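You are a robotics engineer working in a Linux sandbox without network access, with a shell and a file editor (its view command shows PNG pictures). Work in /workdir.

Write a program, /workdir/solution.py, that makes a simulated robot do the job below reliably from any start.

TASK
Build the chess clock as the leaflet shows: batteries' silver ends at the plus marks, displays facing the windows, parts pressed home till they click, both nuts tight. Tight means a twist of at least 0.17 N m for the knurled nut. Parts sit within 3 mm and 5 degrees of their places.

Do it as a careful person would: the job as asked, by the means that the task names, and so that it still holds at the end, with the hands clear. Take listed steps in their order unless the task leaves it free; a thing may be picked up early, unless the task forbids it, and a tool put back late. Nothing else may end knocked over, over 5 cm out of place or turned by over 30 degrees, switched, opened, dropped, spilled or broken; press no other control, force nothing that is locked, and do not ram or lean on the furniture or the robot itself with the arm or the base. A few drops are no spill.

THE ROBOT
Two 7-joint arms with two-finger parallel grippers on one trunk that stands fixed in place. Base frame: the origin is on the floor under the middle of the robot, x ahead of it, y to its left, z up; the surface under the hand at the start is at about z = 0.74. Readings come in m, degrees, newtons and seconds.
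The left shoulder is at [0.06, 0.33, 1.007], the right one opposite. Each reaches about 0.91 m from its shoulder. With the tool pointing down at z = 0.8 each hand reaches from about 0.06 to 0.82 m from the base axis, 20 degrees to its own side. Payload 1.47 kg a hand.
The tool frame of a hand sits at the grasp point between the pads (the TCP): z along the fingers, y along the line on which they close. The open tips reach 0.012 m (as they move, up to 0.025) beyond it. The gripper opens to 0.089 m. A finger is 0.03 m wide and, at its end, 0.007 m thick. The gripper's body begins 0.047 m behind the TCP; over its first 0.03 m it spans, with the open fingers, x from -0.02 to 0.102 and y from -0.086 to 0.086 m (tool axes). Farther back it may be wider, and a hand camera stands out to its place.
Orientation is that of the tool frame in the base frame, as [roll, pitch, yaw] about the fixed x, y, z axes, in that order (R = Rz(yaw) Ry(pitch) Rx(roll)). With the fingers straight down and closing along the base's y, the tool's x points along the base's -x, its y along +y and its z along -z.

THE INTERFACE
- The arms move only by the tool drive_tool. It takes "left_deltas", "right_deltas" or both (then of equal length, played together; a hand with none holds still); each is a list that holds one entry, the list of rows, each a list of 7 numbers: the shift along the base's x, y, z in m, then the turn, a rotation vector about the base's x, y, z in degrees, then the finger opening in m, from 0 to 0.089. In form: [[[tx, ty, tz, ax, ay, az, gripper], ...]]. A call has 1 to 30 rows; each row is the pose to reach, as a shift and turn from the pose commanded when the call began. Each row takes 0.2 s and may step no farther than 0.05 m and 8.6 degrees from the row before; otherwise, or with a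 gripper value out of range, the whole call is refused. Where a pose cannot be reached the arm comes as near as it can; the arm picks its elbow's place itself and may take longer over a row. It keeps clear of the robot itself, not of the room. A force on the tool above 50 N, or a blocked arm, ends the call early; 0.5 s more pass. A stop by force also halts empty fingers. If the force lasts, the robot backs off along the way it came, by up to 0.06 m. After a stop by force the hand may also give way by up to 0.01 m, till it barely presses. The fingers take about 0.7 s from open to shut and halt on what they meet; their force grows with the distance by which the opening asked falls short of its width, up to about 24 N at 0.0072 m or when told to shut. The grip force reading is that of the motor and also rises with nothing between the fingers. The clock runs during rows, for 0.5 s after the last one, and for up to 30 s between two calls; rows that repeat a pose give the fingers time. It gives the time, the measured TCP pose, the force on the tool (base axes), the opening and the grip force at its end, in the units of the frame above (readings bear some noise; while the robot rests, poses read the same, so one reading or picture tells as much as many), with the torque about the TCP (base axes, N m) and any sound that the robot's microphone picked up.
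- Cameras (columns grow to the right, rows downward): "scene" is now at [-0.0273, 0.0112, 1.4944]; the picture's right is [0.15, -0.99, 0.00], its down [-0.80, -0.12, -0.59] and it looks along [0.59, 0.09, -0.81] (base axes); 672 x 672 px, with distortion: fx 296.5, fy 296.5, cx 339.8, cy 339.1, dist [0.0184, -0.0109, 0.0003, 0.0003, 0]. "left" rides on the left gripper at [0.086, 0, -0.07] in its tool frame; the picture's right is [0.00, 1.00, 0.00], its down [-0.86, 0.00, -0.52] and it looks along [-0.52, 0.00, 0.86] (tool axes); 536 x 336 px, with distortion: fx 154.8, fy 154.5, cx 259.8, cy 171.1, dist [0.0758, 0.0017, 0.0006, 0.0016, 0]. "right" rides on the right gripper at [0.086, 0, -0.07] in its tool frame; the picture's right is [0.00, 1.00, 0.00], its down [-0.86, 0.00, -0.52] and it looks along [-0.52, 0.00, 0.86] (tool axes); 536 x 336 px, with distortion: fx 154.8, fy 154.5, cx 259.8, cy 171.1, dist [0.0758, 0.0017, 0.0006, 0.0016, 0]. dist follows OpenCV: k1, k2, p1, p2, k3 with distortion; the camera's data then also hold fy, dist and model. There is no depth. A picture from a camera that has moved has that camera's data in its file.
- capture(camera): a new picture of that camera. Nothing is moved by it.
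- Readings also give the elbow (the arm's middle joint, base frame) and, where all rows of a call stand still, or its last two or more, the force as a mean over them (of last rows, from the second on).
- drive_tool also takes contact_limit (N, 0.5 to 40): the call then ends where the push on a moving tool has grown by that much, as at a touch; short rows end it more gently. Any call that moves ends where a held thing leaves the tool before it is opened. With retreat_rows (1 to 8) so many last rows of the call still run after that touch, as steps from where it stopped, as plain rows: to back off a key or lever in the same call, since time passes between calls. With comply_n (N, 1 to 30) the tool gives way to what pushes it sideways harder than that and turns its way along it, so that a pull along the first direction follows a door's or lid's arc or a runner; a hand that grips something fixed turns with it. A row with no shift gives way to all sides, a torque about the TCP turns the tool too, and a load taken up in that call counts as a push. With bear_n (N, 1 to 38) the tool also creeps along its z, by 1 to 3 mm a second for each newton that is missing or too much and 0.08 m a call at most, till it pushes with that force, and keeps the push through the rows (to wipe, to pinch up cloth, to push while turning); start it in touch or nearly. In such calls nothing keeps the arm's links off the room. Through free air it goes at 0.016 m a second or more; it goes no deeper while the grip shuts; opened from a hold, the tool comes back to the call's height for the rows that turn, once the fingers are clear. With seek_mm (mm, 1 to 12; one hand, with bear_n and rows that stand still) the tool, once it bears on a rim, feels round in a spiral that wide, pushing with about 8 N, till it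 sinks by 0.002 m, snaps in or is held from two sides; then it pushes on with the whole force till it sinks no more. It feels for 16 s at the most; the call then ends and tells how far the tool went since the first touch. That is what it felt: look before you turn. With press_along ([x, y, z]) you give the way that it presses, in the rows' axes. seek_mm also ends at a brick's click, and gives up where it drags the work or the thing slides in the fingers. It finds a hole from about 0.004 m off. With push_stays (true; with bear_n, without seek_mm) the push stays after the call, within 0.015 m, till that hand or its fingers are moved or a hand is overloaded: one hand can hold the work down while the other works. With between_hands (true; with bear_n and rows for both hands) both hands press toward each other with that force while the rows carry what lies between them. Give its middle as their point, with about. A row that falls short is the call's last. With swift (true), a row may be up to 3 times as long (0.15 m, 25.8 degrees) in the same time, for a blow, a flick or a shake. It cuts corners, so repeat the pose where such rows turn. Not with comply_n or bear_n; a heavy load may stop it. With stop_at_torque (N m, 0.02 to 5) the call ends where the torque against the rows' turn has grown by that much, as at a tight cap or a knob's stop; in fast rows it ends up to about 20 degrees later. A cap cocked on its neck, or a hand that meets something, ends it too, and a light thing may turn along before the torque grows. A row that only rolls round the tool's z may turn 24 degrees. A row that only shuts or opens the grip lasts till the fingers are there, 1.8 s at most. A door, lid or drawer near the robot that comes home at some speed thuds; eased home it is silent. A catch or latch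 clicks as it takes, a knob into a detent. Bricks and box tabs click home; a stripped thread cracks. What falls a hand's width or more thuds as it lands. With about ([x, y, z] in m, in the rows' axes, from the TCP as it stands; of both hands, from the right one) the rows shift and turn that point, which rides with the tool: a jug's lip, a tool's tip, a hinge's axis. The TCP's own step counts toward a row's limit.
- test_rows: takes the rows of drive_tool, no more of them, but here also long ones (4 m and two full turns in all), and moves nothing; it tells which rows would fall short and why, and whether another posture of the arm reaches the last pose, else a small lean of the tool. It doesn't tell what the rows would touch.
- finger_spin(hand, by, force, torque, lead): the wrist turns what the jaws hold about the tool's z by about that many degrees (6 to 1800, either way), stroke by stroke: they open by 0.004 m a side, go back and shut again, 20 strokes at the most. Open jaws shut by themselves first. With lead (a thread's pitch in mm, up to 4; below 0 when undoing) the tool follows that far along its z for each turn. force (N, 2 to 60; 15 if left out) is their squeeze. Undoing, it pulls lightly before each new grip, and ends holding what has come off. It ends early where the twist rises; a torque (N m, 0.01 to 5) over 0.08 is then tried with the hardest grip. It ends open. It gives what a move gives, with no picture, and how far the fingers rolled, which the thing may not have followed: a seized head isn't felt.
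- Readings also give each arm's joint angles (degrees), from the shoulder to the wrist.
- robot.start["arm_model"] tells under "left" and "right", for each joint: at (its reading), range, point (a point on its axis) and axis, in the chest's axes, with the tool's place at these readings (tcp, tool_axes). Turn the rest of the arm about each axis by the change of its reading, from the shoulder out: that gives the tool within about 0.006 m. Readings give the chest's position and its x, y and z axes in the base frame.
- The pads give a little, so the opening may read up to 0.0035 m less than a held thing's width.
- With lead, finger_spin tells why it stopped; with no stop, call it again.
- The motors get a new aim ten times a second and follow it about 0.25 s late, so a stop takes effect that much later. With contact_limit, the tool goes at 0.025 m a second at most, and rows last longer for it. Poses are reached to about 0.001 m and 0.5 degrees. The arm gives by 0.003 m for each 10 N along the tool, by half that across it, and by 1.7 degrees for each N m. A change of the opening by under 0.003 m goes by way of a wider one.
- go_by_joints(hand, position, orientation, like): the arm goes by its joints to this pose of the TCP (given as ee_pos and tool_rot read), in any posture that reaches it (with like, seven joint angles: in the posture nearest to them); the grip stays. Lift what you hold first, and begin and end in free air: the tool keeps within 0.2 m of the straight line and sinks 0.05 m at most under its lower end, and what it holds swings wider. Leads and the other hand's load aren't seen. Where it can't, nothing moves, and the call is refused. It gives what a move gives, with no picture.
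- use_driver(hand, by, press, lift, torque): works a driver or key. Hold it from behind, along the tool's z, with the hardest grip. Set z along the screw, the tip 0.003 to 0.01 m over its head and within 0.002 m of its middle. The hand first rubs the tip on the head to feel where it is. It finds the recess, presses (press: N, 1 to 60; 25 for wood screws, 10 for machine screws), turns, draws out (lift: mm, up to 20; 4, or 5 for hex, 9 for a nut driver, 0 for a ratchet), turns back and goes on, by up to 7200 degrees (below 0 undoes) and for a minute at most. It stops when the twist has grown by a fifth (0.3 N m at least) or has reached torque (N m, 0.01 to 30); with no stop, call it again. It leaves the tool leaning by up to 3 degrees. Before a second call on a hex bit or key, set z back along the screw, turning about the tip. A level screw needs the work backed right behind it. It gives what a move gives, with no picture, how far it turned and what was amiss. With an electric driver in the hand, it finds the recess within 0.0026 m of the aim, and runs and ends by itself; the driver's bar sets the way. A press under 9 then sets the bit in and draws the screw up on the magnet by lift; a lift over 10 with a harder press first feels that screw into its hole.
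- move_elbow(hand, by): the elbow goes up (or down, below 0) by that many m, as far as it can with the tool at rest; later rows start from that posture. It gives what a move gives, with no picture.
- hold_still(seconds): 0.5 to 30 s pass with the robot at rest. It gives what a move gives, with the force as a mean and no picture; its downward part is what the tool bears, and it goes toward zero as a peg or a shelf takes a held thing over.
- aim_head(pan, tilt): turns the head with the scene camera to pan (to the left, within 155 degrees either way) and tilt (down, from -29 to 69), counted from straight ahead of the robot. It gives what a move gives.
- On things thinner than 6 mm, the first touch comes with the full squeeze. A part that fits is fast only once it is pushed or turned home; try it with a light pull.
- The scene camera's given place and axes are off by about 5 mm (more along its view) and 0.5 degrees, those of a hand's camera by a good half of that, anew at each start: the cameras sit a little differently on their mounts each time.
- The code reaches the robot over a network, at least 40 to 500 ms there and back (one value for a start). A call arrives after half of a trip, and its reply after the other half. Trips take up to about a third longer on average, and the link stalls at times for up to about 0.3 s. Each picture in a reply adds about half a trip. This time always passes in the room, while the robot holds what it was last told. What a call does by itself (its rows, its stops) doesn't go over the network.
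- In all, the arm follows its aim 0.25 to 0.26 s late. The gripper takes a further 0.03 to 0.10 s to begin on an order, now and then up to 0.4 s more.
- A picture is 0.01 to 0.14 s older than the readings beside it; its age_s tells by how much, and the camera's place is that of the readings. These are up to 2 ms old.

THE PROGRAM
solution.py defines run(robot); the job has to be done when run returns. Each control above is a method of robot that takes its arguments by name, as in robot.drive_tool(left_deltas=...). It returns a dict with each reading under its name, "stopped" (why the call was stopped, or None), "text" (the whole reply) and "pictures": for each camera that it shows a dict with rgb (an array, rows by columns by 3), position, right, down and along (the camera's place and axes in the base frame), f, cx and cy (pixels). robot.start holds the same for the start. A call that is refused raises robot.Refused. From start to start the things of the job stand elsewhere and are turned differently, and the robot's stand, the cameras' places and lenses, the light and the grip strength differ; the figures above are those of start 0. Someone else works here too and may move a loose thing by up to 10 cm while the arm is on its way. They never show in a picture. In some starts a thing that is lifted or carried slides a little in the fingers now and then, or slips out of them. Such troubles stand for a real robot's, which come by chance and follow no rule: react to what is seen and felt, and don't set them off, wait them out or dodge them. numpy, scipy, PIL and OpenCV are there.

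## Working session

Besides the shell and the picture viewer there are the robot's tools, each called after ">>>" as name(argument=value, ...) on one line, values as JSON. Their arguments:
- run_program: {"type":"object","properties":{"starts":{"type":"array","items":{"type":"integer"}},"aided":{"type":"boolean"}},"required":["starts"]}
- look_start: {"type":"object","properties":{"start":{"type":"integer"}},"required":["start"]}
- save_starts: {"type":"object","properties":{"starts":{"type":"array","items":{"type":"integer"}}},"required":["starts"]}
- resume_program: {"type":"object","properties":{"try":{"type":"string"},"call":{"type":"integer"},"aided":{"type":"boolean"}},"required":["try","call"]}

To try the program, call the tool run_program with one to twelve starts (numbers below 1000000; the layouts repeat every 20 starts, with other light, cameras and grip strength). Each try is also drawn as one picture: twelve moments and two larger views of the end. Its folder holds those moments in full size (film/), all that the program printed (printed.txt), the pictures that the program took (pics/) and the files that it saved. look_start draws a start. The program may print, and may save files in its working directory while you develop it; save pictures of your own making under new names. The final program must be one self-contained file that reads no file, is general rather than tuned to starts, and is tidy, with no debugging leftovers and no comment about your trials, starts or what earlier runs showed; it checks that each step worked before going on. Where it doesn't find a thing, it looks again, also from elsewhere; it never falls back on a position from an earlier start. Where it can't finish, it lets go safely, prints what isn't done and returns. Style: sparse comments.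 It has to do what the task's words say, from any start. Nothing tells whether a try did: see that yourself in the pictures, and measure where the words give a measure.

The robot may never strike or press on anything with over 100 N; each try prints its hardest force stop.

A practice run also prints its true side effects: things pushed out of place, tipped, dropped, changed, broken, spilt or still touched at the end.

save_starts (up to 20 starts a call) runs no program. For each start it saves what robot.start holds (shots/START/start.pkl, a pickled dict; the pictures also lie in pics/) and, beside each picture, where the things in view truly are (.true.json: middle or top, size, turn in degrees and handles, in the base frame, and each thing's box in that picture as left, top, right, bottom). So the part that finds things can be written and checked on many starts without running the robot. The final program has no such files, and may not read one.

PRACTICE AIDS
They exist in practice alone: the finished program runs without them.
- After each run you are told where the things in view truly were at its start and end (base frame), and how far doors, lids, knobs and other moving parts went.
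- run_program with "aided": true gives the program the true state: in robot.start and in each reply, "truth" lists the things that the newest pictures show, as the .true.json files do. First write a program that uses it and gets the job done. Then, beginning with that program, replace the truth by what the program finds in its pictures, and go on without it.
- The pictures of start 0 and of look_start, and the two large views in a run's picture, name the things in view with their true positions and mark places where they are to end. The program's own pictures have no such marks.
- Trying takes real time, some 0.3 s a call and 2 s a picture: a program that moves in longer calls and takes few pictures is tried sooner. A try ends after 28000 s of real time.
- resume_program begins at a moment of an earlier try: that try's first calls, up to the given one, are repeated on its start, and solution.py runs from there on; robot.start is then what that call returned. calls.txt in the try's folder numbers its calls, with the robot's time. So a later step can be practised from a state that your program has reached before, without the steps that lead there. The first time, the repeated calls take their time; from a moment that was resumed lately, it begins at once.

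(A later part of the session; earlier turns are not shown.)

```bash
cd /workdir && cat src/f_plan.py src/g_scout.py
```

```text
# ---------------------------------------------------------------- choosing how to hold a part

HULL = np.array([[117, 18, -58], [117, -18, -58], [-62, 25, -80], [-62, -25, -80], [0, 68, -45], [0, -68, -45]]) * MM
CAMERA = np.array([0.086, 0, -0.07])
RELEASE = 0.004
TOUCHING, CRAMPED, AWKWARD, HOPELESS = 6, 9, 12, 90     # costs


@dataclass
class Grasp:
    cost: float
    hand: Hand = None
    tool: np.ndarray = None     # the tool's pose in the part's frame while it grips
    held: np.ndarray = None     # the part's pose in the tool's frame once it is lifted
    width: float = 0
    opening: float = 0


def equivalents(symmetry):
    return [pose(yaw=yaw) for yaw in range(0, 360, symmetry or 15)]


def holding(kind, offset, lean):
    """The tool's pose in the part's frame; leaning fingers hold it near their lower corner."""
    aside, slope = 7 * np.sign(lean), np.radians(abs(lean))
    bite = min(kind.bite, (kind.pinch - kind.floor - 8 * np.sin(slope)) / np.cos(slope))
    back = tip_reach(kind.width * MM) - bite * MM
    return pose([offset * MM, 0, kind.pinch * MM], pitch=lean) @ shift(-aside * MM, 0, back) @ DOWN


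@lru_cache(maxsize=None)
def usual_holds(kind):
    """The part's poses in the tool's frame when it is held straight, ever nearer to the finger tips."""
    return [inv(pose([0, 0, lift * MM], yaw) @ holding(kind, offset, 0)) for lift in (0, 2, 4)[:1 + 2 * (kind.bite > 3)]
            for offset in kind.offsets for yaw in range(0, 360, 180 if kind.symmetry else 45)]


def finger_tips(tool, width):
    return carry(tool, lattice([-0.015, 0.015], [-width / 2 - 0.008, width / 2 + 0.008], [tip_reach(width)]))


def pinches(kind, source):
    """All ways to pinch a part from above as it lies: cost, the tool's pose in the part's frame, and width."""
    down = -source[2, :3]
    axes = [UP] + [pose(yaw=yaw)[:3, 0] for yaw in range(0, 180, 90 if kind.symmetry else 30)]
    for axis, lean in product([a for a in axes if abs(a @ down) < 0.7], (0, 15, -15, 30, -30)):
        frame, across = np.eye(4), unit(np.cross(axis, down))
        frame[:3, :3] = np.stack([across, axis, np.cross(across, axis)], 1) @ pose(pitch=lean)[:3, :3]
        x, y, z = carry(inv(frame), kind.shape.points).T
        depths = z.min() + np.array([3, 4, 5, 6, 8, 10, 12, 14, 17, 20]) * MM
        for centre, tip in product(np.linspace(x.min() - 0.012, x.max() + 0.012, 25), depths):
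            inset = np.minimum(0.015 - np.abs(x - centre), tip - z)
            if inset.max() < 2 * MM:
                continue
            low, high = y[inset > -0.9 * MM].min(), y[inset > -0.9 * MM].max()
            overlap = min(inset[y < low + 0.05 * MM].max(), inset[y > high - 0.05 * MM].max(), 7 * MM)
            if overlap > 2 * MM and 0.003 < high - low < 0.075:
                cost = 0.016 / overlap + abs(lean) / 8 + 6 * abs(axis @ down) + 40 * abs(centre - x.mean())
                tool = frame @ shift(centre, (low + high) / 2, tip - tip_reach(high - low))
                yield from ((cost, tool @ turn, high - low) for turn in equivalents(180))


class Planner:
    def __init__(self, table, thing):
        self.table, self.kind, self.bodies = table, thing.kind, table.bodies(thing)
        self.width, self.symmetry, self.tried = self.kind.width * MM, thing.symmetry, thing.tried
        self.settles = thing.name != 'timer'
        self.points = np.concatenate([carry(T, shape.points) for shape, T in self.bodies])

    def cost(self, hand, T, opening, rise):
        """How awkward it is to come down to this pose from that far above."""
        hull = carry(T, HULL)
        if T[2, 2] > -0.65 or hull[:, 2].min() < self.table.z + 0.008:
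            return np.inf
        if not (hand.reaches(T) and hand.reaches(shift(z=rise) @ T)):
            return np.inf
        gap = gripper(opening).distance(carry(inv(T), self.points))
        hull = hull[:, None, :2] - self.table.walls[:, :2] - [0.3, 0] * (hull[:, None, 2:] - self.table.z)
        beyond = hull[..., 0][np.abs(hull[..., 1]) < 0.02].max(initial=-1)
        repeats = sum(norm((T - U)[:3, 3]) < 0.006 and np.abs(T - U).max() < 0.2 for U in self.tried)
        return (max(0, 1 - gap / 0.008) ** 2 * 3 + max(0, -gap) * 5000 + max(0, beyond + 0.02) * 150 + 4 * repeats
                + ((hand.posture(T)[3] - 180) / 150) ** 4 / 2)

    def placing(self, hand, held, width, seats):
        """The cost and pose of the best of these equally good seats."""
        lowest, options = finger_tips(inv(held), width)[:, 2].min() / MM, [(np.inf, seats[0])]
        for short, seat in product({0, self.kind.short}, seats):
            if lowest + short > self.kind.floor - 2:
                tool = shift(z=short * MM) @ seat @ inv(held)
                options.append((short / 3 + self.cost(hand, tool, width + RELEASE, 0.09), seat))
        return min(options, key=first)

    def picking(self, hand, source, tool):
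        """A part that is barely in reach is gripped askew; most parts settle between the pads as they lift."""
        options = [Grasp(np.inf)]
        for turn in equivalents(self.symmetry):
            for askew in (0, 3, -3, 6, -6, 9, -9):
                gripping = turn @ turned(tool, [np.radians(askew), 0, 0], UP * self.kind.pinch * MM)
                eye = carry(source @ gripping, CAMERA)
                blind = cast(self.bodies, eye, carry(source, [UP * self.kind.pinch * MM]) - eye)[0][0] < 1
                for play in (0.016, 0.008):
                    opening = self.width + play
                    cost = self.cost(hand, source @ gripping, opening, 0.1) + 0.008 / play + 2 * blind
                    cost += abs(askew) * (0.5 if self.settles else 2)
                    options.append(Grasp(cost, hand, gripping, inv(tool), self.width, opening))
                if np.isfinite(options[-1].cost):
                    break
        return min(options, key=lambda grasp: grasp.cost)

    def best(self, hands, source, seats, leans=(0, 8, -8, 16, -16, 26, -26, 36, -36)):
        """The best grasp for a part that stands upright."""
        best = Grasp(np.inf)
        turns = equivalents(180 if self.kind.symmetry == 360 else 360)
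        for lean, hand, offset, turn in product(leans, hands, self.kind.offsets, turns):
            tool = turn @ holding(self.kind, offset, lean)
            cost = abs(lean) / 6 + abs(offset) / 30
            if cost < best.cost:
                cost += self.placing(hand, inv(tool), self.width, seats)[0]
            if cost < best.cost:
                grasp = self.picking(hand, source, tool)
                grasp.cost += cost + norm(source[:3, 3] - hand.shoulder)
                best = min(best, grasp, key=lambda g: g.cost)
        return best

    def free_holds(self, held, width):
        """The usual holds, deepest first, that are left to the other hand while one holds the part like this."""
        points, holds = gripper(width).points[::3], usual_holds(self.kind)
        for part, margin in ((points[:, 2] > 0, 0.0015), (points[:, 2] < -0.02, 0.007)):
            near = carry(inv(held), points[part])
            holds = [T for T in holds if gripper(self.width).distance(carry(T, near)) > margin]
        return holds

    def rescue(self, hands, source, seats):
        """The best grasp for a part in any attitude: to fit it, else to hand it over, else to get it clear."""
        best = Grasp(np.inf)
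        for cost, tool, width in sorted(pinches(self.kind, source), key=first):
            if cost > best.cost:
                break
            T, tips = source @ tool, finger_tips(source @ tool, width)
            if tips[:, 2].min() < self.table.z + 0.0007:
                continue
            for hand, other in (hands, hands[::-1]):
                onward = self.placing(hand, inv(tool), width, seats[::1 + len(seats) // 6])[0]
                if onward > AWKWARD and cost + AWKWARD < best.cost:
                    holds = self.free_holds(inv(tool), width)[:4]
                    handed = min((self.placing(other, held, self.width, seats[:2])[0] for held in holds), default=np.inf)
                    onward = AWKWARD + (min(handed, 6) if holds else AWKWARD)
                if cost + onward < best.cost and cast(self.bodies, T[:3, 3], tips - T[:3, 3])[0].min() > 1.02:
                    for play in (0.012, 0.006):
                        total = cost + onward + 2 * self.cost(hand, T, width + play, 0.08) + 0.008 / play
                        best = min(best, Grasp(total, hand, tool, inv(tool), width, width + play), key=lambda g: g.cost)
        return best

    def slides(self, source, way):
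        """The moves that are open to a part in this direction, each with a cost for how hemmed in it then is."""
        shape = self.kind.shape
        outline = carry(source, shape.points[::3]) + 0.001 * UP
        obstacles = self.points[self.points[:, 2] > max(outline[:, 2].min(), self.table.z) + 0.0015]
        for move in np.outer([0.01, 0.025, 0.045, 0.065, 0.085, 0.1], way):
            overlap = -min(s.distance(carry(inv(T), outline + move)) for s, T in self.bodies)
            if overlap > 0.0012 or self.table.inland(outline + move).min() < 0.02:
                return
            near = carry(inv(source), obstacles - move)
            yield np.sqrt(((near > shape.low - 0.02) & (near < shape.high + 0.02)).all(1).sum()) + 30 * norm(move), move

    def shoves(self, hands, source):
        """Pushes with shut fingers that move a hemmed-in part: cost, hand, the tool's first pose, and the move."""
        outline, middle = carry(source, self.kind.shape.points), carry(source, self.kind.shape.middle)
        bottom, level = max(outline[:, 2].min(), self.table.z), source[:, np.abs(source[2, :3]).argmin()]
        heights = (0.0012, 0.0092)[:1 + int(outline[:, 2].max() > bottom + 0.012)]
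        for yaw in np.degrees(np.arctan2(level[1], level[0])) + np.arange(0, 360, 30):
            way = pose(yaw=yaw)[:3, 0]
            behind, slides = middle + way * (((outline - middle) @ way).min() - 0.01), list(self.slides(source, way))
            for hand, turn, aside, height in product(hands * bool(slides), (90, -90), (0, 0.01, -0.01), heights):
                T = pose([*behind[:2], bottom + height + tip_reach(0)], yaw + turn) @ shift(aside) @ DOWN
                effort = 0
                for cost, move in [(np.inf, 0 * way)] + slides:
                    effort = max(effort, self.cost(hand, shift(*move) @ T, 0, 0.08))
                    if effort > TOUCHING:
                        break
                    yield cost + effort + 100 * (abs(aside) + height), hand, T, move


# ---------------------------------------------------------------- looking around

CLEAR = 0.105


class Scout:
    """Moves the hands over the table and keeps track of what is on it."""

    def __init__(self, robot):
        self.rig, self.table = Rig(robot), Table()
        self.hands, self.board = self.rig.hands, self.table.board
        self.head_mount = np.zeros(6)
        self.board_views = []

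    def load(self, hand):
        return next((thing for thing in self.table.things if thing.carrier is hand), None)

    def park(self, hand):
        rest = hand.radial(45 * hand.sign, 0.36, self.table.z + 0.26)
        if norm((hand.aim - rest)[:3, 3]) > 0.02:
            hand.travel(rest, self.table.z + 0.2)

    def bring(self, hand, goal, opening=None):
        """Takes the hand over everything on the table to the goal, with the other hand out of the way."""
        self.park(self.other(hand))
        load = self.load(hand)
        hang = 0.025 if load is None else max(0.025, hand.pose[2, 3] - carry(load.pose, load.shape.corners)[:, 2].min())
        hand.travel(goal, self.table.z + CLEAR + hang, opening)

    def sneak(self, hand, goal, opening):
        """Like bring, but stopping at a touch once the fingers are among the things; tells whether the way was free."""
        self.bring(hand, shift(z=max(0, self.table.z + CLEAR + 0.025 - goal[2, 3])) @ goal, opening)
        return hand.approach(goal, np.inf)

    def other(self, hand):
        return self.hands[hand is self.hands[0]]

    def overview(self):
        for hand in self.hands:
            self.park(hand)
        return self.rig.look('scene', self.head_mount)

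    def find_large(self, wanted):
        for pan, tilt in ((0, 52), (20, 58), (-20, 58)):
            self.rig.call('aim_head', pan=pan, tilt=tilt)
            view = self.overview()
            self.table.search(view, [0.55, 0], 0.66, [t for t in wanted if t.place is None], close=False)
            if all(thing.place is not None for thing in wanted):
                return view
        raise Trouble('not found: ' + ', '.join(t.name for t in wanted if t.place is None))

    def calibrate(self, hand):
        """Finds how the hand's camera sits on its mount from views of the board; gives the board's pose."""
        centre = self.board.pose[:3, 3] + 0.03 * UP
        outward = np.radians(4) * unit(np.cross(centre - hand.shoulder, UP))
        ring = [(50, -12, 0.06), (100, 18, -0.06), (155, -12, -0.06), (205, 18, 0.06), (260, -12, 0.06), (310, 10, -0.06)]
        views, poses = [], []
        for bearing, lean, aside in ring:
            T = pose(centre, hand.azimuth(centre) + bearing, lean) @ DOWN @ shift(-0.035, aside, -0.105)
            for _ in range(10):
                goal = shift(z=max(0, self.table.z + CLEAR + 0.02 - T[2, 3])) @ T
                T = turned(T, outward, centre)
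                if hand.reaches(goal):
                    self.bring(hand, goal, 0.0)
                    view = hand.look()
                    guess = self.table.locate(view, self.board, [self.board.pose], 0.04)[1]
                    result = fit([(BOARD, SAME)], guess, [(view, SAME, [])], np.array([0.01, 0.01, 0.01, 0.5, 0.5, 10]),
                                 (6, 5, 4, 3, 2))
                    _log('  view', round(result.support, 2), result.count, _d(result.pose))  #dbg
                    if result.support > 0.65:
                        views.append(view)
                        poses.append(result.pose)
                    break
        if len(views) < 4:
            raise Trouble(f'the {hand.side} camera does not make out the board')
        design = np.vstack([np.hstack([np.eye(3), -view.camera[:3, :3]]) for view in views])
        solution = np.linalg.lstsq(design, np.concatenate([T[:3, 3] for T in poses]), rcond=None)[0]
        hand.mount[:3] += solution[3:]
        result = fit([(BOARD, SAME)], pose(solution[:3], yaw_of(poses[0])), [(view, SAME, []) for view in views],
                     np.array([0.01, 0.01, 0.01, 0, 0, 10]), (4, 3, 2, 2, 2, 2), [hand.mount])
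        _log('calibrated', hand.side, round(result.support, 2), _d(result.pose), _d(twist(hand.mount)))  #dbg
        self.board_views += [(view, result.pose) for view in views]
        return result.pose

    def prepare(self):
        self.find_large([self.board])
        coarse = self.board.pose
        self.board.place = self.calibrate(self.hands[0])
        self.table.z = self.board.pose[2, 3]
        second = self.hands[1]
        second.bias += (self.board.pose - self.calibrate(second))[:3, 3]
        second.aim = shift(*second.bias) @ second.aim
        view = self.overview()
        self.head_mount[:3] += (self.board.pose - coarse)[:3, 3] @ view.camera[:3, :3]
        fit([(BOARD, SAME)], self.board.pose, [(view, SAME, [])], np.zeros(6), mounts=[self.head_mount])
        _log('head', _d(twist(self.head_mount)))  #dbg
        self.table.chart(self.find_large([t for t in self.table.missing() if t.large]))
        for _ in self.sweep(self.board.middle, 0.5, 16):
            if not self.table.missing():
                break

    def look_over(self, spot, hand=None, height=CLEAR + 0.03):
        hand = hand or min(self.hands, key=lambda h: norm(spot - h.shoulder) + 0.15 * norm(spot - h.aim[:3, 3]))
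        radius = np.clip(norm((spot - hand.shoulder)[:2]), 0.32, 0.9)
        for lean in range(0, 41, 5):
            goal = hand.radial(hand.azimuth(spot), radius, self.table.z, lean) @ shift(-0.03, 0, -0.17)
            goal[2, 3] = max(goal[2, 3], self.table.z + height)
            if hand.reaches(goal):
                break
        self.bring(hand, goal, 0.0)
        view = hand.look()
        self.table.update(view, spot, 0.12)
        return view

    def sweep(self, near, spread, looks):
        """Looks at the table patch by patch, the likeliest first; yields each view and its patch's middle."""
        table, inland = self.table, self.table.inland(self.table.surface)
        promise = np.where(table.bare, 0.02, 1) * np.exp(-norm(table.surface - near) / spread) * (inland > 0.02)
        for _ in range(looks):
            for shape, T in table.bodies():
                local = carry(inv(T), table.surface)[:, :2]
                promise[((local > shape.low[:2] - 0.01) & (local < shape.high[:2] + 0.01)).all(1)] = 0
            spot = max(table.surface[inland > 0.04][::23], key=lambda s: promise @ (norm(table.surface - s) < 0.11))
            view = self.look_over(spot)
            _log('looked', spot[:2], 'missing', [t.name for t in table.missing()])  #dbg
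            yield view, spot
            away = norm(table.surface - spot)
            seen = view.sees(table.surface, table.bodies()) & view.inside(view.pixels(table.surface), 15)
            promise *= np.where(seen & (away < 0.18), 0.05, np.where(away < 0.11, 0.5, 1))

    def survey(self, thing, spot):
        """Looks at the spot from three sides; gives the thing's pose if it lies there in any attitude."""
        hand, planner, views = min(self.hands, key=lambda h: norm(spot - h.shoulder)), Planner(self.table, thing), []
        lowest = max(spot[2] + min(thing.shape.radius, 0.06) + 0.04, self.table.z + 0.06)
        for bearing in sorted((75, 180, 285), reverse=bool(hand.posture(hand.aim)[3] > 180)):
            for lean, rise in product((0, 15, 30), (0, 0.025, 0.05, 0.08)):
                goal = hand.radial(hand.azimuth(spot), max(0.25, norm((spot - hand.shoulder)[:2])), lowest + rise, lean)
                goal = goal @ pose(yaw=180 - bearing) @ shift(-0.025)
                if planner.cost(hand, shift(z=-0.01) @ goal, 0.0, 0.05) < 2.5:
                    if not self.sneak(hand, goal, 0.0):
                        hand.rise(0.02)
                    views.append(hand.look())
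                    for neighbour in self.table.around(views[-1], spot, 0.1, 0.6):
                        self.table.track(views[-1], neighbour)
                    break
        return self.table.resolve(views, thing, spot) if len(views) > 1 else None

    def find(self, thing):
        """Looks for a thing that has been moved or has fallen."""
        table, near = self.table, thing.last_seen
        if not thing.fallen and thing.large:
            self.find_large([thing])
        elif not thing.fallen and near is not None:
            self.look_over(near)
        elif thing.fallen:
            thing.place = self.survey(thing, np.array([*near[:2], table.z + 0.02]))
        if thing.place is not None:
            return
        table.chart(self.overview())
        tried = []
        for view, middle in self.sweep(self.board.middle if near is None else near, 0.12, 16):
            spots = table.surface[norm(table.surface - middle) < 0.18] + 0.008 * UP
            for spot in tried:
                spots = spots[norm(spots - spot) > 0.04]
            sign, spot = table.trace([view], thing, spots)
            _log('  trace', round(sign, 2), spot, _true(thing.name, spot, SAME))  #dbg
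            if thing.place is None and sign > 0.08:
                thing.fallen, thing.place = True, self.survey(thing, spot)
                tried.append(spot)
            if thing.place is not None:
                return
        raise Defeat('it is nowhere to be seen')

    def follow_board(self, hand):
        """Measures the board's pose anew, from where the hand is if it can; gives the view that showed it."""
        view = hand.look()
        if self.table.track(view, self.board):
            return view
        for aside in (0, 0.08, -0.08):
            view = self.look_over(self.board.middle + [0, aside, 0], hand, 0.22)
            if self.table.track(view, self.board, 0.11, 48):
                return view
        raise Trouble('the board is not where it was')

    def plus_side(self, y):
        """1 or -1: toward which end of the board's y this battery holder has its plus mark."""
        leads = []
        for view, T in self.board_views:
            ends = [view.brightness(carry(T, np.array([[13 + arm, y + 22 * side, 10.3] for arm in (-3, 3)]) * MM), [(BOARD, T)])
                    for side in SIDES]
            leads.append(ends[0] - ends[1])
        _log('plus', np.round(leads, 2))  #dbg
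        return np.sign(np.nansum(leads))

    def orient_top(self, view, thing):
        """Tells from the corner holes which way round the top panel lies; False if the view doesn't show it."""
        sides = [view.brightness(carry(thing.pose, np.array([[x, 40 * side, 5.1] for x in (-87, 87)]) * MM),
                                 self.table.bodies(thing)) for side in SIDES]
        _log('corner holes', np.round(sides, 2))  #dbg
        if sides[1] < 0.7 * sides[0]:
            thing.place = thing.place @ pose(yaw=180)
        return min(sides) < 0.7 * max(sides)
```

```bash
cd /workdir && cat src/h_job.py src/z_debug.py
```

```text
# ---------------------------------------------------------------- handling parts

class Handler(Scout):
    """Picks parts up, measures how they are held and changes the hold."""

    def pick(self, thing, grasp):
        hand, root = grasp.hand, thing.carrier or thing
        closing = (thing.pose @ grasp.tool)[:3, 1]
        back = unit(UP - closing[2] * closing)
        self.sneak(hand, shift(*0.06 * back) @ thing.pose @ grasp.tool, grasp.opening)
        before, view = thing.pose, hand.look()
        self.table.update(view, thing.middle, 0.07)
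        if thing.name == 'battery' and thing.pose is not None and thing.middle[2] < self.table.z + 0.0085:
            self.table.orient(view, thing, 0.04)
        if thing.pose is None or apart(thing.shape, before, thing.pose) > 0.012:
            raise Trouble('it is not where it was')
        goal = thing.pose @ grasp.tool
        free = hand.approach(shift(*0.022 * back) @ goal, 0.001) and hand.approach(goal)
        result = self.table.refine(hand.look(), root, root.pose)
        _log('  between', free, round(result.support, 2), result.count, _d(inv(root.pose) @ result.pose))  #dbg
        if result.support < 0.4 and result.count > 40 and not thing.fallen:
            raise Trouble('it is not between the fingers')
        if free or norm((hand.pose - goal)[:3, 3]) < 0.003:
            hand.grip(0.0)
        slip = (inv(hand.pose) @ goal)[:3, 3]
        _log('gripped', thing.name, hand.read('width'), slip / MM, hand.read('ft_force'))  #dbg
        thing.haunts += [thing.pose] * (thing.carrier is not None)
        if abs(hand.read('width') - grasp.width) > 0.0032:
            hand.grip(grasp.opening)
            thing.tried.append(goal)
            thing.lose(fallen=True)
            raise Trouble('the fingers did not close on it')
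        thing.put(hand, shift(slip[0], 0, slip[2]) @ grasp.held)
        hand.loaded, thing.tried = True, []
        hand.go(shift(*0.01 * back) @ hand.aim, shift(*0.02 * back) @ hand.aim, step=0.015)

    def nudge(self, thing):
        """Pushes a part away from what hems it in; tells whether there is a way to do so."""
        shoves = Planner(self.table, thing).shoves(self.hands, thing.pose)
        cost, hand, start, move = min(shoves, key=first, default=[np.inf] * 4)
        _log('NUDGE', thing.name, cost, move)  #dbg
        if not np.isfinite(cost):
            return False
        thing.tried.append(start)
        if self.sneak(hand, shift(z=0.01) @ start, 0.0) and hand.approach(start):
            if not hand.play(hand.path([shift(*move) @ hand.aim], 0.005), contact_limit=4):
                thing.tried = [start]
            thing.put(None, shift(*(hand.pose - start)[:2, 3]) @ thing.pose)
        thing.lose(fallen=True)
        hand.rise(0.08)
        return True

    def check_hold(self, hand, view):
        """Measures where the part is between the fingers; tells whether it is about where it was."""
        thing = self.load(hand)
        shots, slack = [(view, hand.pose, self.table.bodies(thing))], np.array([0.001, 0.0008, 0.0004, 0.1, 0.3, 0.4])
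        result, *rivals = (fit([(thing.shape, SAME)], place, shots, slack) for place in thing.places())
        _log('hold', thing.name, round(result.support, 2), result.count, ((result.pose - thing.place)[:3, 3] / MM).round(1), np.degrees(rotvec_of(result.pose @ inv(thing.place))).round(2), _true(thing.name, carry(hand.pose @ result.pose, thing.shape.middle), hand.pose))  #dbg
        _show(view, [(thing.shape, hand.pose @ result.pose)], self.table.bodies(thing), 'hold')  #dbg
        steady = result.count < 20 or result.support > 0.45 and apart(thing.shape, thing.place, result.pose) < 0.0027
        if result.support > 0.6 and result.count > 30:
            thing.place = result.pose
        return steady and all(rival.weight() < 1.1 * result.weight() for rival in rivals)

    def measure(self, thing, shots, steady):
        """Measures from views of another camera how the part is held, widely unless the hold is steady."""
        shape, starts = thing.shape, thing.places()
        if not steady:
            evidence = [(Evidence(view, carry(frame @ thing.place, shape.middle), 1.3 * shape.radius + 0.012,
                                  shape.radius / 20, []), frame) for view, frame, _ in shots]
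            guesses = [shift(z=z) @ turned(thing.place, [0, pitch, 0], 0.02 * UP)
                       for z, pitch in lattice([-0.003, 0.002, 0.008], np.linspace(-0.5, 0.5, 11))]
            starts += climb(lambda T: sum(e.support(shape, frame @ T) for e, frame in evidence), shape, guesses,
                            np.array([0.002, 0, 0.002, 0, 4, 0]), 3)
            starts += [shift(z=z) @ thing.place for z in np.arange(-0.027, 0.009, 0.0025)] + guesses[3:8]
        keyed = thing.name == 'buzzer'
        doubt = 0.1 if keyed and steady and not thing.fallen else 1
        slack = np.array([0.003 * doubt, 0.001, 0.003, 0.5 * doubt, 5 * doubt, 20 if keyed else 0.5])

        def best_of(places):
            return max((fit([(shape, SAME)], T, shots, slack, (6, 4, 3, 2, 2)) for T in places),
                       key=lambda result: result.weight() * (1 - 0.03 * norm((result.pose - thing.place)[:3, 2])))

        best = best_of(starts)
        if keyed:
            best, thing.symmetry = best_of(best.pose @ pose(yaw=yaw) for yaw in range(0, 90, 15)), 90
        _log('  shown', round(best.support, 2), best.count, _d(inv(thing.place) @ best.pose), _true(thing.name, carry(shots[-1][1] @ best.pose, shape.middle), shots[-1][1]))  #dbg
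        for v, F, _ in shots: _show(v, [(shape, F @ best.pose)], [], 'shown')  #dbg
        if best.support > 0.4:
            thing.place = best.pose

    def present(self, hand, steady):
        """Shows the held part to the other hand's camera."""
        thing, watcher = self.load(hand), self.other(hand)
        stage = np.array([0.42, -0.1 * hand.sign, self.table.z + 0.265])
        swings = (78, 102) if thing.shape.radius < 0.025 else (0, 25)
        hand.travel(pose(stage + [0, 0.16 * hand.sign, 0.02], 180 + swings[0] * hand.sign) @ DOWN, self.table.z + 0.2)
        post = stage - [0, (0.014 + 0.4 * thing.shape.radius * thing.large) * hand.sign, 0.072]
        watcher.travel(pose(post, -90 * hand.sign, 80) @ DOWN, post[2])
        shots = []
        for swing in swings:
            T = pose(stage, 180 + swing * hand.sign) @ DOWN
            part = T @ thing.place
            T = turned(T, unit(np.cross(part[:3, 2], UP)) * np.radians(min(tilt_of(part), 20)))
            hand.go(centred(thing.shape, T @ thing.place, stage) @ inv(thing.place))
            shots.append((watcher.look(), hand.pose, None))
        self.measure(thing, shots, steady)
        hand.go(shift(y=0.12 * hand.sign) @ hand.aim)
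        self.park(watcher)

    def hand_over(self, giver, holds):
        """Passes the part to the other hand, which takes it in one of these holds."""
        thing, taker = self.load(giver), self.other(giver)
        width, body = thing.kind.width * MM, gripper(giver.read('width')).points
        body = carry(inv(thing.place), body[body[:, 2] < -0.02])
        options = []
        for rank, held in enumerate(holds):
            cost = rank / 4 - 300 * gripper(width + 0.012).distance(carry(held, body))
            for lean, roll in product((90, 65, 45, 20, 0), range(0, 360, 30)):
                T = pose(yaw=-90 * giver.sign, pitch=-lean) @ pose(yaw=roll) @ DOWN
                part = centred(thing.shape, T @ thing.place, np.array([0.45, 0, self.table.z + 0.26]))
                options.append((cost + giver.strain(part @ inv(thing.place)) + taker.strain(part @ inv(held)), part, held))
        cost, part, held = min(options, key=first)
        _log('HANDOVER', thing.name, cost, giver.posture(part @ inv(thing.place)).round(2), taker.posture(part @ inv(held)).round(2))  #dbg
        if not np.isfinite(cost):
            return self.set_down(giver)
        self.park(taker)
        giver.travel(part @ inv(thing.place), self.table.z + 0.22)
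        ready = part @ inv(held) @ shift(z=-0.04)
        taker.go(shift(y=0.12 * taker.sign) @ ready, ready, opening=width + 0.012)
        self.measure(thing, [(hand.look(), giver.pose, None) for hand in self.hands], True)
        taker.approach(thing.pose @ inv(held))
        taker.grip(0.0)
        _log('  taken', taker.read('width'), _d(inv(taker.pose) @ thing.pose @ inv(held)), taker.read('ft_force'))  #dbg
        taken = abs(taker.read('width') - width) < 0.002
        if taken:
            slip = (inv(taker.pose) @ thing.pose - held)[:3, 3]
            thing.put(taker, shift(slip[0], 0, slip[2]) @ held)
            taker.loaded = True
        leaver = giver if taken else taker
        leaver.grip(max(leaver.read('width'), 0 if taken else width) + 0.01)
        away = leaver.aim @ shift(z=-0.05)
        leaver.go(away, shift(y=0.1 * leaver.sign) @ away, step=0.015)
        return self.park(leaver)

    def free_spot(self, thing, hand):
        """A clear place on the table that this hand reaches, and if it can be, the other one too."""
        table = self.table
        points = np.concatenate([carry(T, shape.points[::9]) for shape, T in table.bodies(thing)] + [table.surface[~table.bare]])
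        spots = table.surface[table.inland(table.surface) > thing.shape.radius + 0.04][::3]
        spots = spots[np.abs(norm((spots - hand.shoulder)[:, :2]) - 0.48) < 0.19]
        room = np.array([norm(points[:, :2] - spot[:2]).min() for spot in spots]) - thing.shape.radius
        far = norm(spots - self.other(hand).shoulder)
        return spots[np.argmin(np.maximum(far, 0.68) - 6 * np.minimum(room, 0.04))]

    def set_down(self, hand, seats=(), sure=False):
        """Puts the held part on a free spot, upright if the hold allows it and turned to suit the seats."""
        thing, opening = self.load(hand), hand.read('width') + 0.008
        spot, planner = self.free_spot(thing, hand), Planner(self.table, thing)
        options = []
        for yaw, (penalty, attitude) in product(range(0, 360, 30), ((0, SAME), (3 * AWKWARD, DOWN @ thing.place))):
            rest = grounded(thing.shape, centred(thing.shape, pose(yaw=yaw) @ attitude, spot), self.table.z)
            if seats and thing.symmetry and not penalty:
                penalty = min(planner.best(self.hands, rest, seats, (0, 8, -8)).cost, 2 * AWKWARD)
            options.append((penalty + planner.cost(hand, rest @ inv(thing.place), opening, 0.08), rest))
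        rest = min(options, key=first)[1]
        _log('SETDOWN', thing.name, spot, tilt_of(rest), min(options, key=first)[0])  #dbg
        self.bring(hand, shift(z=0.035) @ rest @ inv(thing.place))
        hand.lower(0.038, 2.5, 0.002)
        hand.grip(opening)
        thing.put(None, rest)
        if not sure or tilt_of(rest) > 1:
            thing.lose(fallen=True)
        hand.rise(0.06)

    def back_off(self):
        """Lifts the hands off the work and takes note of a part that has left them."""
        for hand in self.hands:
            thing = self.load(hand)
            if thing and (hand.read('width') < 0.002 or not hand.loaded):
                _log('LOST', thing.name, thing.middle)  #dbg
                thing.lose(fallen=True)
                hand.grip(max(hand.opening, 0.004))
            if hand.pose[2, 3] < self.table.z + 0.15:
                hand.rise(self.table.z + 0.16 - hand.pose[2, 3])
        if norm((self.hands[0].pose - self.hands[1].pose)[:3, 3]) < 0.2:
            for hand in self.hands:
                away = hand.aim @ shift(z=-0.04)
                hand.go(away, shift(y=0.1 * hand.sign) @ away)


# ---------------------------------------------------------------- the job

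# The leaflet's steps: part, seat on the board in mm, and turn.
STEPS = [('buzzer', (0, 24, 12), 0), ('timer', (0, -14, 12.4), 90),
         ('battery', (27.5, 42, 12), -90), ('battery', (27.5, -42, 12), -90),
         ('display', (-30, 44, 12), -90), ('display', (-30, -44, 12), -90),
         ('long panel', (39, 0, 10), 90), ('window panel', (-39, 0, 10), 90),
         ('short panel', (0, 86, 10), 0), ('short panel', (0, -86, 10), 0),
         ('top panel', (0, 0, 60), -90), ('nut', (40, 87, 65), 0), ('nut', (40, -87, 65), 0),
         ('white button', (0, 52, 66.5), 0), ('black button', (0, -52, 66.5), 0),
         ('yellow button', (30, 0, 66.5), 0), ('red button', (-30, 0, 66.5), 0)]
THREAD, PITCH = 6, 1.0      # mm
TWISTS = (0.24, 0.24, 0.24, 0.21, 0.21, 0.19)   # N m; less where the fingers slip on the knurl


class Job(Handler):
    def seats(self, thing, seat):
        return [self.board.pose @ seat @ turn for turn in equivalents(thing.symmetry)]

    def gap(self, thing, seat):
        """How far the part still stands above its seat."""
        return (inv(self.board.pose @ seat) @ thing.pose)[2, 3]

    def fetch(self, thing, seat):
        """Picks the part up; one that no hand can take to its seat is first moved nearer."""
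        if thing.name == 'top panel':
            self.orient_top(self.look_over(thing.middle), thing)
        planner, seats = Planner(self.table, thing), self.seats(thing, seat)
        grasp = Grasp(np.inf)
        if tilt_of(thing.pose) < 5:
            grasp = planner.best(self.hands, thing.pose, seats, **dict(leans=(0,)) if thing.name == 'nut' else {})
        if grasp.cost > AWKWARD and thing.fallen:
            grasp = min(grasp, planner.rescue(self.hands, thing.pose, seats), key=lambda g: g.cost)
        relayed = grasp.cost > AWKWARD and not thing.fallen and thing.name not in WALLS
        if relayed:
            spot = self.free_spot(thing, min(self.hands, key=lambda hand: norm(thing.middle - hand.shoulder)))
            grasp = planner.best(self.hands, thing.pose, [pose(spot, yaw) for yaw in range(0, 360, 30)])
        _log('PLAN', thing.name, round(grasp.cost, 2), grasp.hand and (grasp.hand.side, grasp.opening, grasp.hand.posture(thing.pose @ grasp.tool).round(2), _d(grasp.held)), 'RELAY' * bool(relayed))  #dbg
        effort = planner.cost(grasp.hand, thing.pose @ grasp.tool, grasp.opening, 0) if grasp.hand else np.inf
        if effort + 2 * len(thing.tried) > CRAMPED and not thing.carrier and self.nudge(thing):
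            return
        if grasp.cost > HOPELESS:
            raise Defeat('neither hand can get at it')
        self.pick(thing, grasp)
        if relayed:
            self.set_down(grasp.hand, seats, sure=True)

    def align(self, hand, seat, measured):
        """Brings the held part to just above its seat."""
        thing = self.load(hand)
        depth = thing.kind.depth * MM

        def above(height):
            return shift(z=height) @ self.board.pose @ seat @ inv(thing.place)

        high = max(depth + 0.025, 0.09 - seat[2, 3])
        aside = -0.1 * self.board.pose[:3, 0] * (thing.name == 'top panel')
        self.bring(hand, shift(*aside) @ above(high))
        if not self.check_hold(hand, self.follow_board(hand)) and not measured:
            raise Trouble('it has moved in the fingers')
        if apart(thing.shape, thing.pose, above(high) @ thing.place) > 0.006:
            hand.travel(above(high), hand.aim[2, 3])
        hand.approach(above(depth + 0.002), 0.0007 if 'panel' in thing.name else 0.0012)
        if self.gap(thing, seat) > depth + 0.009:
            raise Trouble('something is in its way')

    def wiggle(self, hand, length, sink=0.0, drift=0.0, **options):
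        """Rubs the part lightly around on its seat's rim; it ends lower by sink and farther along by drift."""
        part, rows = self.load(hand).pose, []
        for t in np.linspace(0, 1, 29)[1:]:
            size = min(1, 5 * t, 5 * (1 - t))
            move = size * np.array([length * np.sin(7 * np.pi * t), 0.0013 * np.sin(9 * np.pi * t), 0])
            move += np.sqrt(t) * np.array([drift, 0, -sink])
            rows.append(part @ pose(move, 0.4 * size * np.sin(4 * np.pi * t)) @ inv(part) @ hand.aim)
        hand.drive(rows, **options)

    def slide_in(self, hand, thing, seat):
        """Feels a panel into its grooves or over its studs, and pushes it down."""
        wall, rubs = thing.name in WALLS, 0
        while (force := hand.probe(0.0012)) or self.gap(thing, seat) > (thing.kind.depth - 3) * MM:
            if force and rubs == 4:
                raise Trouble('it did not enter')
            if force:
                rubs += 1
                free_end = np.clip(hand.torque_about(thing.pose[:3, 3]) @ thing.pose[:3, 1] / 0.1, -1, 1)
                _log('  rests', _d(inv(self.board.pose @ seat) @ thing.pose), hand.read('mean force'), round(free_end, 1))  #dbg
                self.wiggle(hand, 0.0016 if wall else 0.0013, (5.5 - force) * 0.0003, wall * free_end * 0.0008)
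        hand.lower(self.gap(thing, seat) + 0.012, 10, 0.003)
        _log('push', _d(inv(self.board.pose @ seat) @ thing.pose))  #dbg
        if self.gap(thing, seat) > (thing.kind.short + 2) * MM:
            raise Trouble('it sticks')
        hand.grip(hand.read('width') + RELEASE)

    def click_home(self, hand, thing, clicks):
        """Lets go of the part and, unless it has clicked already, presses it home with the finger tips."""
        hand.grip(hand.read('width') + RELEASE)
        thing.put(None, thing.pose)
        if self.rig.clicks > clicks:
            return
        top = carry(thing.pose, [0, 0, thing.shape.high[2]])
        hand.rise(0.025)
        tip = carry(hand.aim, [np.clip(-0.09 * hand.aim[2, 0], -0.015, 0.015), 0, tip_reach(0)])
        hand.grip(0.0)
        hand.approach(shift(*top + 0.005 * UP - tip) @ hand.aim, np.inf)
        hand.lower(0.02, 18, 0.001)
        _log('  pressed', thing.name, ((carry(hand.pose, [0, 0, tip_reach(0)]) - top) / MM).round(1), self.rig.clicks > clicks)  #dbg
        if self.rig.clicks == clicks:
            thing.lose(fallen=True)
            raise Trouble('it did not click home')

    def lay_in(self, hand, battery, seat):
        """Dips the flat end into the holder, draws it to its contact and lays the battery down."""
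        clicks, home = self.rig.clicks, self.board.pose @ seat
        way = [home @ shift(along * MM, 0, gap * MM) @ turned(SAME, [0, -np.radians(dip), 0], BATTERY.middle)
               for along, gap, dip in ((1.2, 17, 8), (1.2, 10.5, 8), (-1.5, 10.5, 8), (-1.8, 6, 0))]
        hand.go(*(T @ inv(battery.place) for T in way), step=0.0015)
        _log('  laid', _d(inv(home) @ battery.pose), hand.read('mean force'), hand.read('ft_torque'))  #dbg
        hand.lower(0.003, 3, 0.0008)
        _log('  laid', _d(inv(home) @ battery.pose), hand.read('ft_force'))  #dbg
        self.click_home(hand, battery, clicks)

    def press_in(self, hand, thing, seat):
        clicks = self.rig.clicks
        hand.drive([hand.aim] * 3, bear_n=14, seek_mm=3, press_along=[0, 0, -1])
        _log('seek', _d(inv(self.board.pose @ seat) @ thing.pose))  #dbg
        aside = norm((self.board.pose @ seat - thing.pose)[:2, 3])
        if self.rig.clicks == clicks and (aside > 0.004 or self.gap(thing, seat) > (thing.kind.depth - 2) * MM):
            raise Trouble('it did not enter')
        self.click_home(hand, thing, clicks)

    def screw_on(self, hand, nut, seat):
        """Sets the nut on its stud and runs it down until it is tight."""
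        hand.lower(0.008, 2.5, 0.0006)
        _log('touch', _d(inv(self.board.pose @ seat) @ nut.pose))  #dbg
        for length in (0.0012, 0.002):
            if self.gap(nut, seat) > (THREAD + 1) * MM:
                self.wiggle(hand, length, bear_n=2.5, press_along=[0, 0, -1])
                _log('wiggle', _d(inv(self.board.pose @ seat) @ nut.pose))  #dbg
        if self.gap(nut, seat) > (THREAD + 2) * MM:
            raise Trouble('it did not go on its stud')
        hand.loaded, rolled, wide = False, 0, nut.kind.width * MM + 0.012
        nut.put(self.board, shift(z=THREAD * MM) @ seat)
        for torque in TWISTS:
            centre = nut.pose @ holding(nut.kind, 0, 0)
            if rolled or norm((hand.pose - centre)[:3, 3] * (1, 1, 0.5)) > 0.0016:
                hand.grip(wide)
                hand.approach(turned(centre, np.radians(yaw_of(hand.pose @ inv(centre))) * UP))
            reply = self.rig.call('finger_spin', hand=hand.side, by=900, lead=PITCH, torque=torque)
            hand.aim, hand.opening = hand.pose, wide
            rolled += reply['fingers rolled']
            nut.put(self.board, shift(z=max(0, THREAD - rolled / 360 * PITCH) * MM) @ seat)
            self.table.track(hand.look(), self.board)
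            _log('   nut', rolled, reply['stopped'], _true('nut', nut.middle, SAME))  #dbg
            if 'twist' in (reply['stopped'] or '') and self.gap(nut, seat) < 0.002:
                return
            if hand.read('width') < nut.kind.width * MM:
                break
        hand.rise(0.08)
        self.verify(hand, nut)
        raise Defeat('it does not come tight')

    def verify(self, hand, thing):
        """Makes sure by sight that the part is where it has been put on the board."""
        result = self.table.refine(self.follow_board(hand), thing, thing.pose)
        _log('  verify', thing.name, round(result.support, 2), result.count, round(apart(thing.shape, thing.pose, result.pose) / MM, 1))  #dbg
        if result.count > 40 and (result.support < 0.3 or norm((thing.pose - result.pose)[:3, 3]) > 0.003):
            found = self.survey(thing, thing.middle)
            if found is not None and norm(carry(found, thing.shape.middle) - thing.middle) > 0.005:
                thing.put(None, found)
                thing.fallen = True
                raise Trouble('it is not in its place')

    def insert(self, hand, seat, measured):
        thing = self.load(hand)
        self.align(hand, seat, measured)
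        method = {'nut': self.screw_on, 'battery': self.lay_in, 'panel': self.slide_in}
        method.get(thing.name.split()[-1], self.press_in)(hand, thing, seat)
        thing.put(self.board, seat)
        hand.rise(0.08)
        self.verify(hand, thing)
        _log('DONE', thing.name, 'board', _d(self.board.pose), _true(thing.name, thing.middle, self.board.pose))  #dbg

    def advance(self, thing, seat):
        """Takes the part one stage nearer to its seat, from wherever it is."""
        if thing.carrier not in self.hands:
            if thing.pose is None:
                self.find(thing.carrier or thing)
                _log('FOUND', thing.name, thing.middle, round(tilt_of(thing.pose)), _true(thing.name, thing.middle, SAME))  #dbg
            if 'panel' in thing.name and min(apart(thing.shape, thing.pose, T) for T in self.seats(thing, seat)) < 0.0025:
                return thing.put(self.board, seat)
            thing.misses = 0
            return self.fetch(thing, seat)
        hand, planner = thing.carrier, Planner(self.table, thing)
        steady = self.check_hold(hand, hand.look()) and not thing.misses
        if thing.misses < 3 and (not steady or thing.name == 'buzzer'):
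            self.present(hand, steady)
        seats = self.seats(thing, seat)
        cost, goal = planner.placing(hand, thing.place, hand.read('width'), seats)
        off_axis = thing.name == 'nut' and (norm(thing.place[:2, 3]) > 0.0025 or tilt_of(thing.place @ DOWN) > 4)
        _log('  onward', steady, round(cost, 1), off_axis)  #dbg
        bearable = (TOUCHING if thing.name == 'buzzer' else AWKWARD + 2) + 5 * thing.regrasps
        if cost < bearable and thing.misses < 3 and not off_axis:
            thing.misses += 1
            return self.insert(hand, inv(self.board.pose) @ goal, not steady)
        holds = planner.free_holds(thing.place, hand.read('width'))
        thing.regrasps += 1
        return self.hand_over(hand, holds) if holds else self.set_down(hand, seats, sure=steady and not thing.fallen)

    def fit_part(self, thing, seat):
        troubled = False
        thing.haunts = [self.board.pose @ seat]
        for _ in range(30):
            try:
                if troubled:
                    self.back_off()
                troubled = False
                if thing.carrier is self.board:
                    return
                self.advance(thing, seat)
            except Trouble as trouble:
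                print(f'The {thing.name}: {trouble}.')
                _log('TROUBLE', thing.name, trouble)  #dbg
                troubled = True
        raise Defeat('too many attempts have failed')

    def withdraw(self):
        """Lets go of whatever is held and takes the hands away."""
        with suppress(Trouble):
            self.back_off()
        for hand in sorted(self.hands, key=lambda h: not h.loaded):
            with suppress(Trouble):
                if hand.loaded:
                    self.set_down(hand)
                self.park(hand)

    def build(self):
        steps = list(STEPS)
        try:
            self.prepare()
            while steps:
                name, at, yaw = steps[0]
                thing = next(t for t in self.table.things if t.name == name and t.carrier is not self.board)
                self.fit_part(thing, pose(np.array(at) * MM, 90 * self.plus_side(at[1]) if name == 'battery' else yaw))
                del steps[0]
            print('The clock is built.')
        except (Trouble, Defeat) as reason:
            print(f'Stopped at the {steps[0][0]}: {reason}. Not fitted:', ', '.join(step[0] for step in steps))
        self.withdraw()


def run(robot):
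    Job(robot).build()


import pickle as _pickle  #dbg
class _Recorder:  #dbg
    def __init__(self, robot):  #dbg
        self._r, self.start, self.Refused, self.n = robot, robot.start, robot.Refused, 0  #dbg
        self._f = open('record.pkl', 'wb'); self._dump('start', {}, robot.start)  #dbg
    def _dump(self, name, args, o):  #dbg
        o = dict(o); o['pictures'] = {c: {k: v for k, v in p.items() if k != 'rgb'} for c, p in o.get('pictures', {}).items()}  #dbg
        _pickle.dump((name, args, o), self._f); self._f.flush()  #dbg
    def __getattr__(self, name):  #dbg
        def f(**a):  #dbg
            o = getattr(self._r, name)(**a); self._dump(name, a, o); self.n += 1; _N[0] = self.n  #dbg
            if name == 'capture': _TRUTH[:] = o.get('truth') or []  #dbg
            extra = [l for l in o['text'].split('\n') if l.split(':')[0] not in self.start and 'joints allow' not in l and 'mean' not in l[:40] and l.strip()]  #dbg
            opt = {k: (round(v, 2) if isinstance(v, float) else v) for k, v in a.items() if 'deltas' not in k and k != 'press_along'}  #dbg
            if name != 'capture' and (extra or opt):  #dbg
                s = a.get('hand') or ('left' if 'left_deltas' in a else 'right')  #dbg
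                print(f'   [{self.n}] {name[:6]} {s[0]} {opt} F{o[s + "_ft_force"]} w{o[s + "_width"]}', ' | '.join(extra)[:420])  #dbg
            return o  #dbg
        return f  #dbg
_N = [0]  #dbg
def _log(*a): print(f'[{_N[0]}]', *a)  #dbg
def _d(T): return ' '.join(f'{v:.2f}' for v in [*(T[:3, 3] / MM), *np.degrees(rotvec_of(T))])  #dbg
def _show(view, bodies, others, tag):  #dbg
    nm = {id(k.shape): n for n, k in KINDS.items()}; B = lambda l: [(nm[id(s)], T) for s, T in l]  #dbg
    if _SAVE: _pickle.dump((_N[0], view._n, tag, view.given, view.mount, view._rob, B(bodies), B(others)), _SAVE[0]); _SAVE[0].flush()  #dbg
_SAVE, _TRUTH = [], []  #dbg
def _true(name, at, frame):  #dbg
    c = [np.array(t['centre']) - at for t in _TRUTH if name.split()[-1] in t['name'] and 'centre' in t]  #dbg
    return 'true-est ' + str((min(c, key=norm) @ frame[:3, :3] / MM).round(1)) if c else ''  #dbg
_look = Rig.look  #dbg
def _look2(self, *a):  #dbg
    v = _look(self, *a); v._n = _N[0]; v._rob = [(h.read('width'), h.pose) for h in self.hands]; return v  #dbg
Rig.look = _look2  #dbg
_run = run  #dbg
def run(robot):  #dbg
    import contextlib, traceback; _SAVE.append(open('shows.pkl', 'wb'))  #dbg
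    np.set_printoptions(precision=4, suppress=True, linewidth=200)  #dbg
    with open('log.txt', 'w', buffering=1) as f, contextlib.redirect_stdout(f):  #dbg
        try: _run(_Recorder(robot))  #dbg
        except Exception: print(traceback.format_exc())  #dbg
    print(''.join(open('log.txt').readlines()[-2:])[-300:])  #dbg
```

```bash
cd /workdir && for s in 21 43 28; do echo == $s; grep -n "found stand\|orient stand\|orient display\|PLAN display\|found rack\|orient rack" keep/018/018_start$s/log.txt | cut -c1-150; grep "track stand" keep/018/018_start$s/log.txt | cut -c1-100 | head; done; for s in 20 22 44 33 34; do echo == $s; grep -n "found stand\|orient stand\|orient display" keep/018/018_start$s/log.txt | cut -c1-150; done; ls shots | head -30
```

```text
== 21
40:[44] found rack 0.79 [0.514 0.148] 85 0
41:[44]   orient rack -0.3
42:[44] found stand 0.65 [ 0.772 -0.26 ] 83 0
43:[44]   orient stand -0.62
44:[44]   orient display 0.56
45:[44]   orient display 0.55
62:[54] found stand 0.71 [ 0.768 -0.242] 92 0
63:[54]   orient stand -0.38
64:[54]   orient display 0.28
65:[54]   orient display 0.69
211:[171] PLAN display 3.04 ('right', 0.023, array([  0.77,  -0.28,   0.79, 268.57,   0.12,  -3.  ]), '0.00 0.00 45.72 -0.00 -180.00 -0.00') 
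222:[182] found stand 0.66 [ 0.841 -0.254] 93 0
223:[182]   orient stand -0.64
224:[182]   orient display 0.55
225:[182]   orient display 0.54
227:[182] PLAN display inf None RELAY
[46] track stand 0.38 354 1.49 4.59 0.00 0.00 0.00 5.03
[177] track stand 0.27 405 1.02 -2.33 0.00 0.00 0.00 0.17
== 43
39:[44] found rack 0.8 [0.577 0.319] 109 0
40:[44]   orient rack -0.31
41:[44] found stand 0.64 [ 0.876 -0.044] 89 0
42:[44]   orient stand -0.66
43:[44]   orient display 0.59
44:[44]   orient display 0.57
258:[247] found stand 0.64 [ 0.876 -0.043] 89 0
259:[247]   orient stand -0.66
260:[247]   orient display 0.59
261:[247]   orient display 0.57
263:[247] PLAN display inf None RELAY
[47] track stand 0.1 513 -14.54 -3.50 0.00 0.00 0.00 6.65
== 28
39:[44] found rack 0.81 [0.585 0.206] -74 0
40:[44]   orient rack 0.34
41:[44] found stand 0.66 [ 0.837 -0.226] 92 0
42:[44]   orient stand -0.64
43:[44]   orient display 0.54
44:[44]   orient display 0.53
276:[271] found stand 0.67 [ 0.837 -0.226] 92 0
277:[271]   orient stand -0.63
278:[271]   orient display 0.54
279:[271]   orient display 0.52
281:[271] PLAN display inf None RELAY
[62] track stand 0.24 533 -3.23 0.47 0.00 0.00 0.00 -3.54
== 20
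38:[43] found stand 0.66 [0.8   0.013] 87 0
39:[43]   orient stand -0.63
40:[43]   orient display 0.54
41:[43]   orient display 0.52
80:[61] found stand 0.72 [0.327 0.293] 84 0
81:[61]   orient stand -0.3
82:[61]   orient display 0.33
83:[61]   orient display 0.25
== 22
42:[45] found stand 0.68 [0.475 0.154] 96 0
43:[45]   orient stand -0.33
44:[45]   orient display 0.36
45:[45]   orient display 0.28
== 44
39:[44] found stand 0.66 [0.393 0.266] 91 0
40:[44]   orient stand -0.25
41:[44]   orient display 0.33
42:[44]   orient display 0.24
== 33
39:[43] found stand 0.66 [0.489 0.155] 78 0
40:[43]   orient stand -0.23
41:[43]   orient display 0.26
42:[43]   orient display 0.19
== 34
41:[45] found stand 0.64 [ 0.859 -0.154] 95 0
42:[45]   orient stand -0.66
43:[45]   orient display 0.56
44:[45]   orient display 0.56
93:[67] found stand 0.73 [0.391 0.14 ] 90 0
94:[67]   orient stand -0.06
95:[67]   orient display 0.05
96:[67]   orient display 0.03
0
1
10
11
12
13
14
15
16
17
18
19
2
3
4
5
6
7
8
9
```

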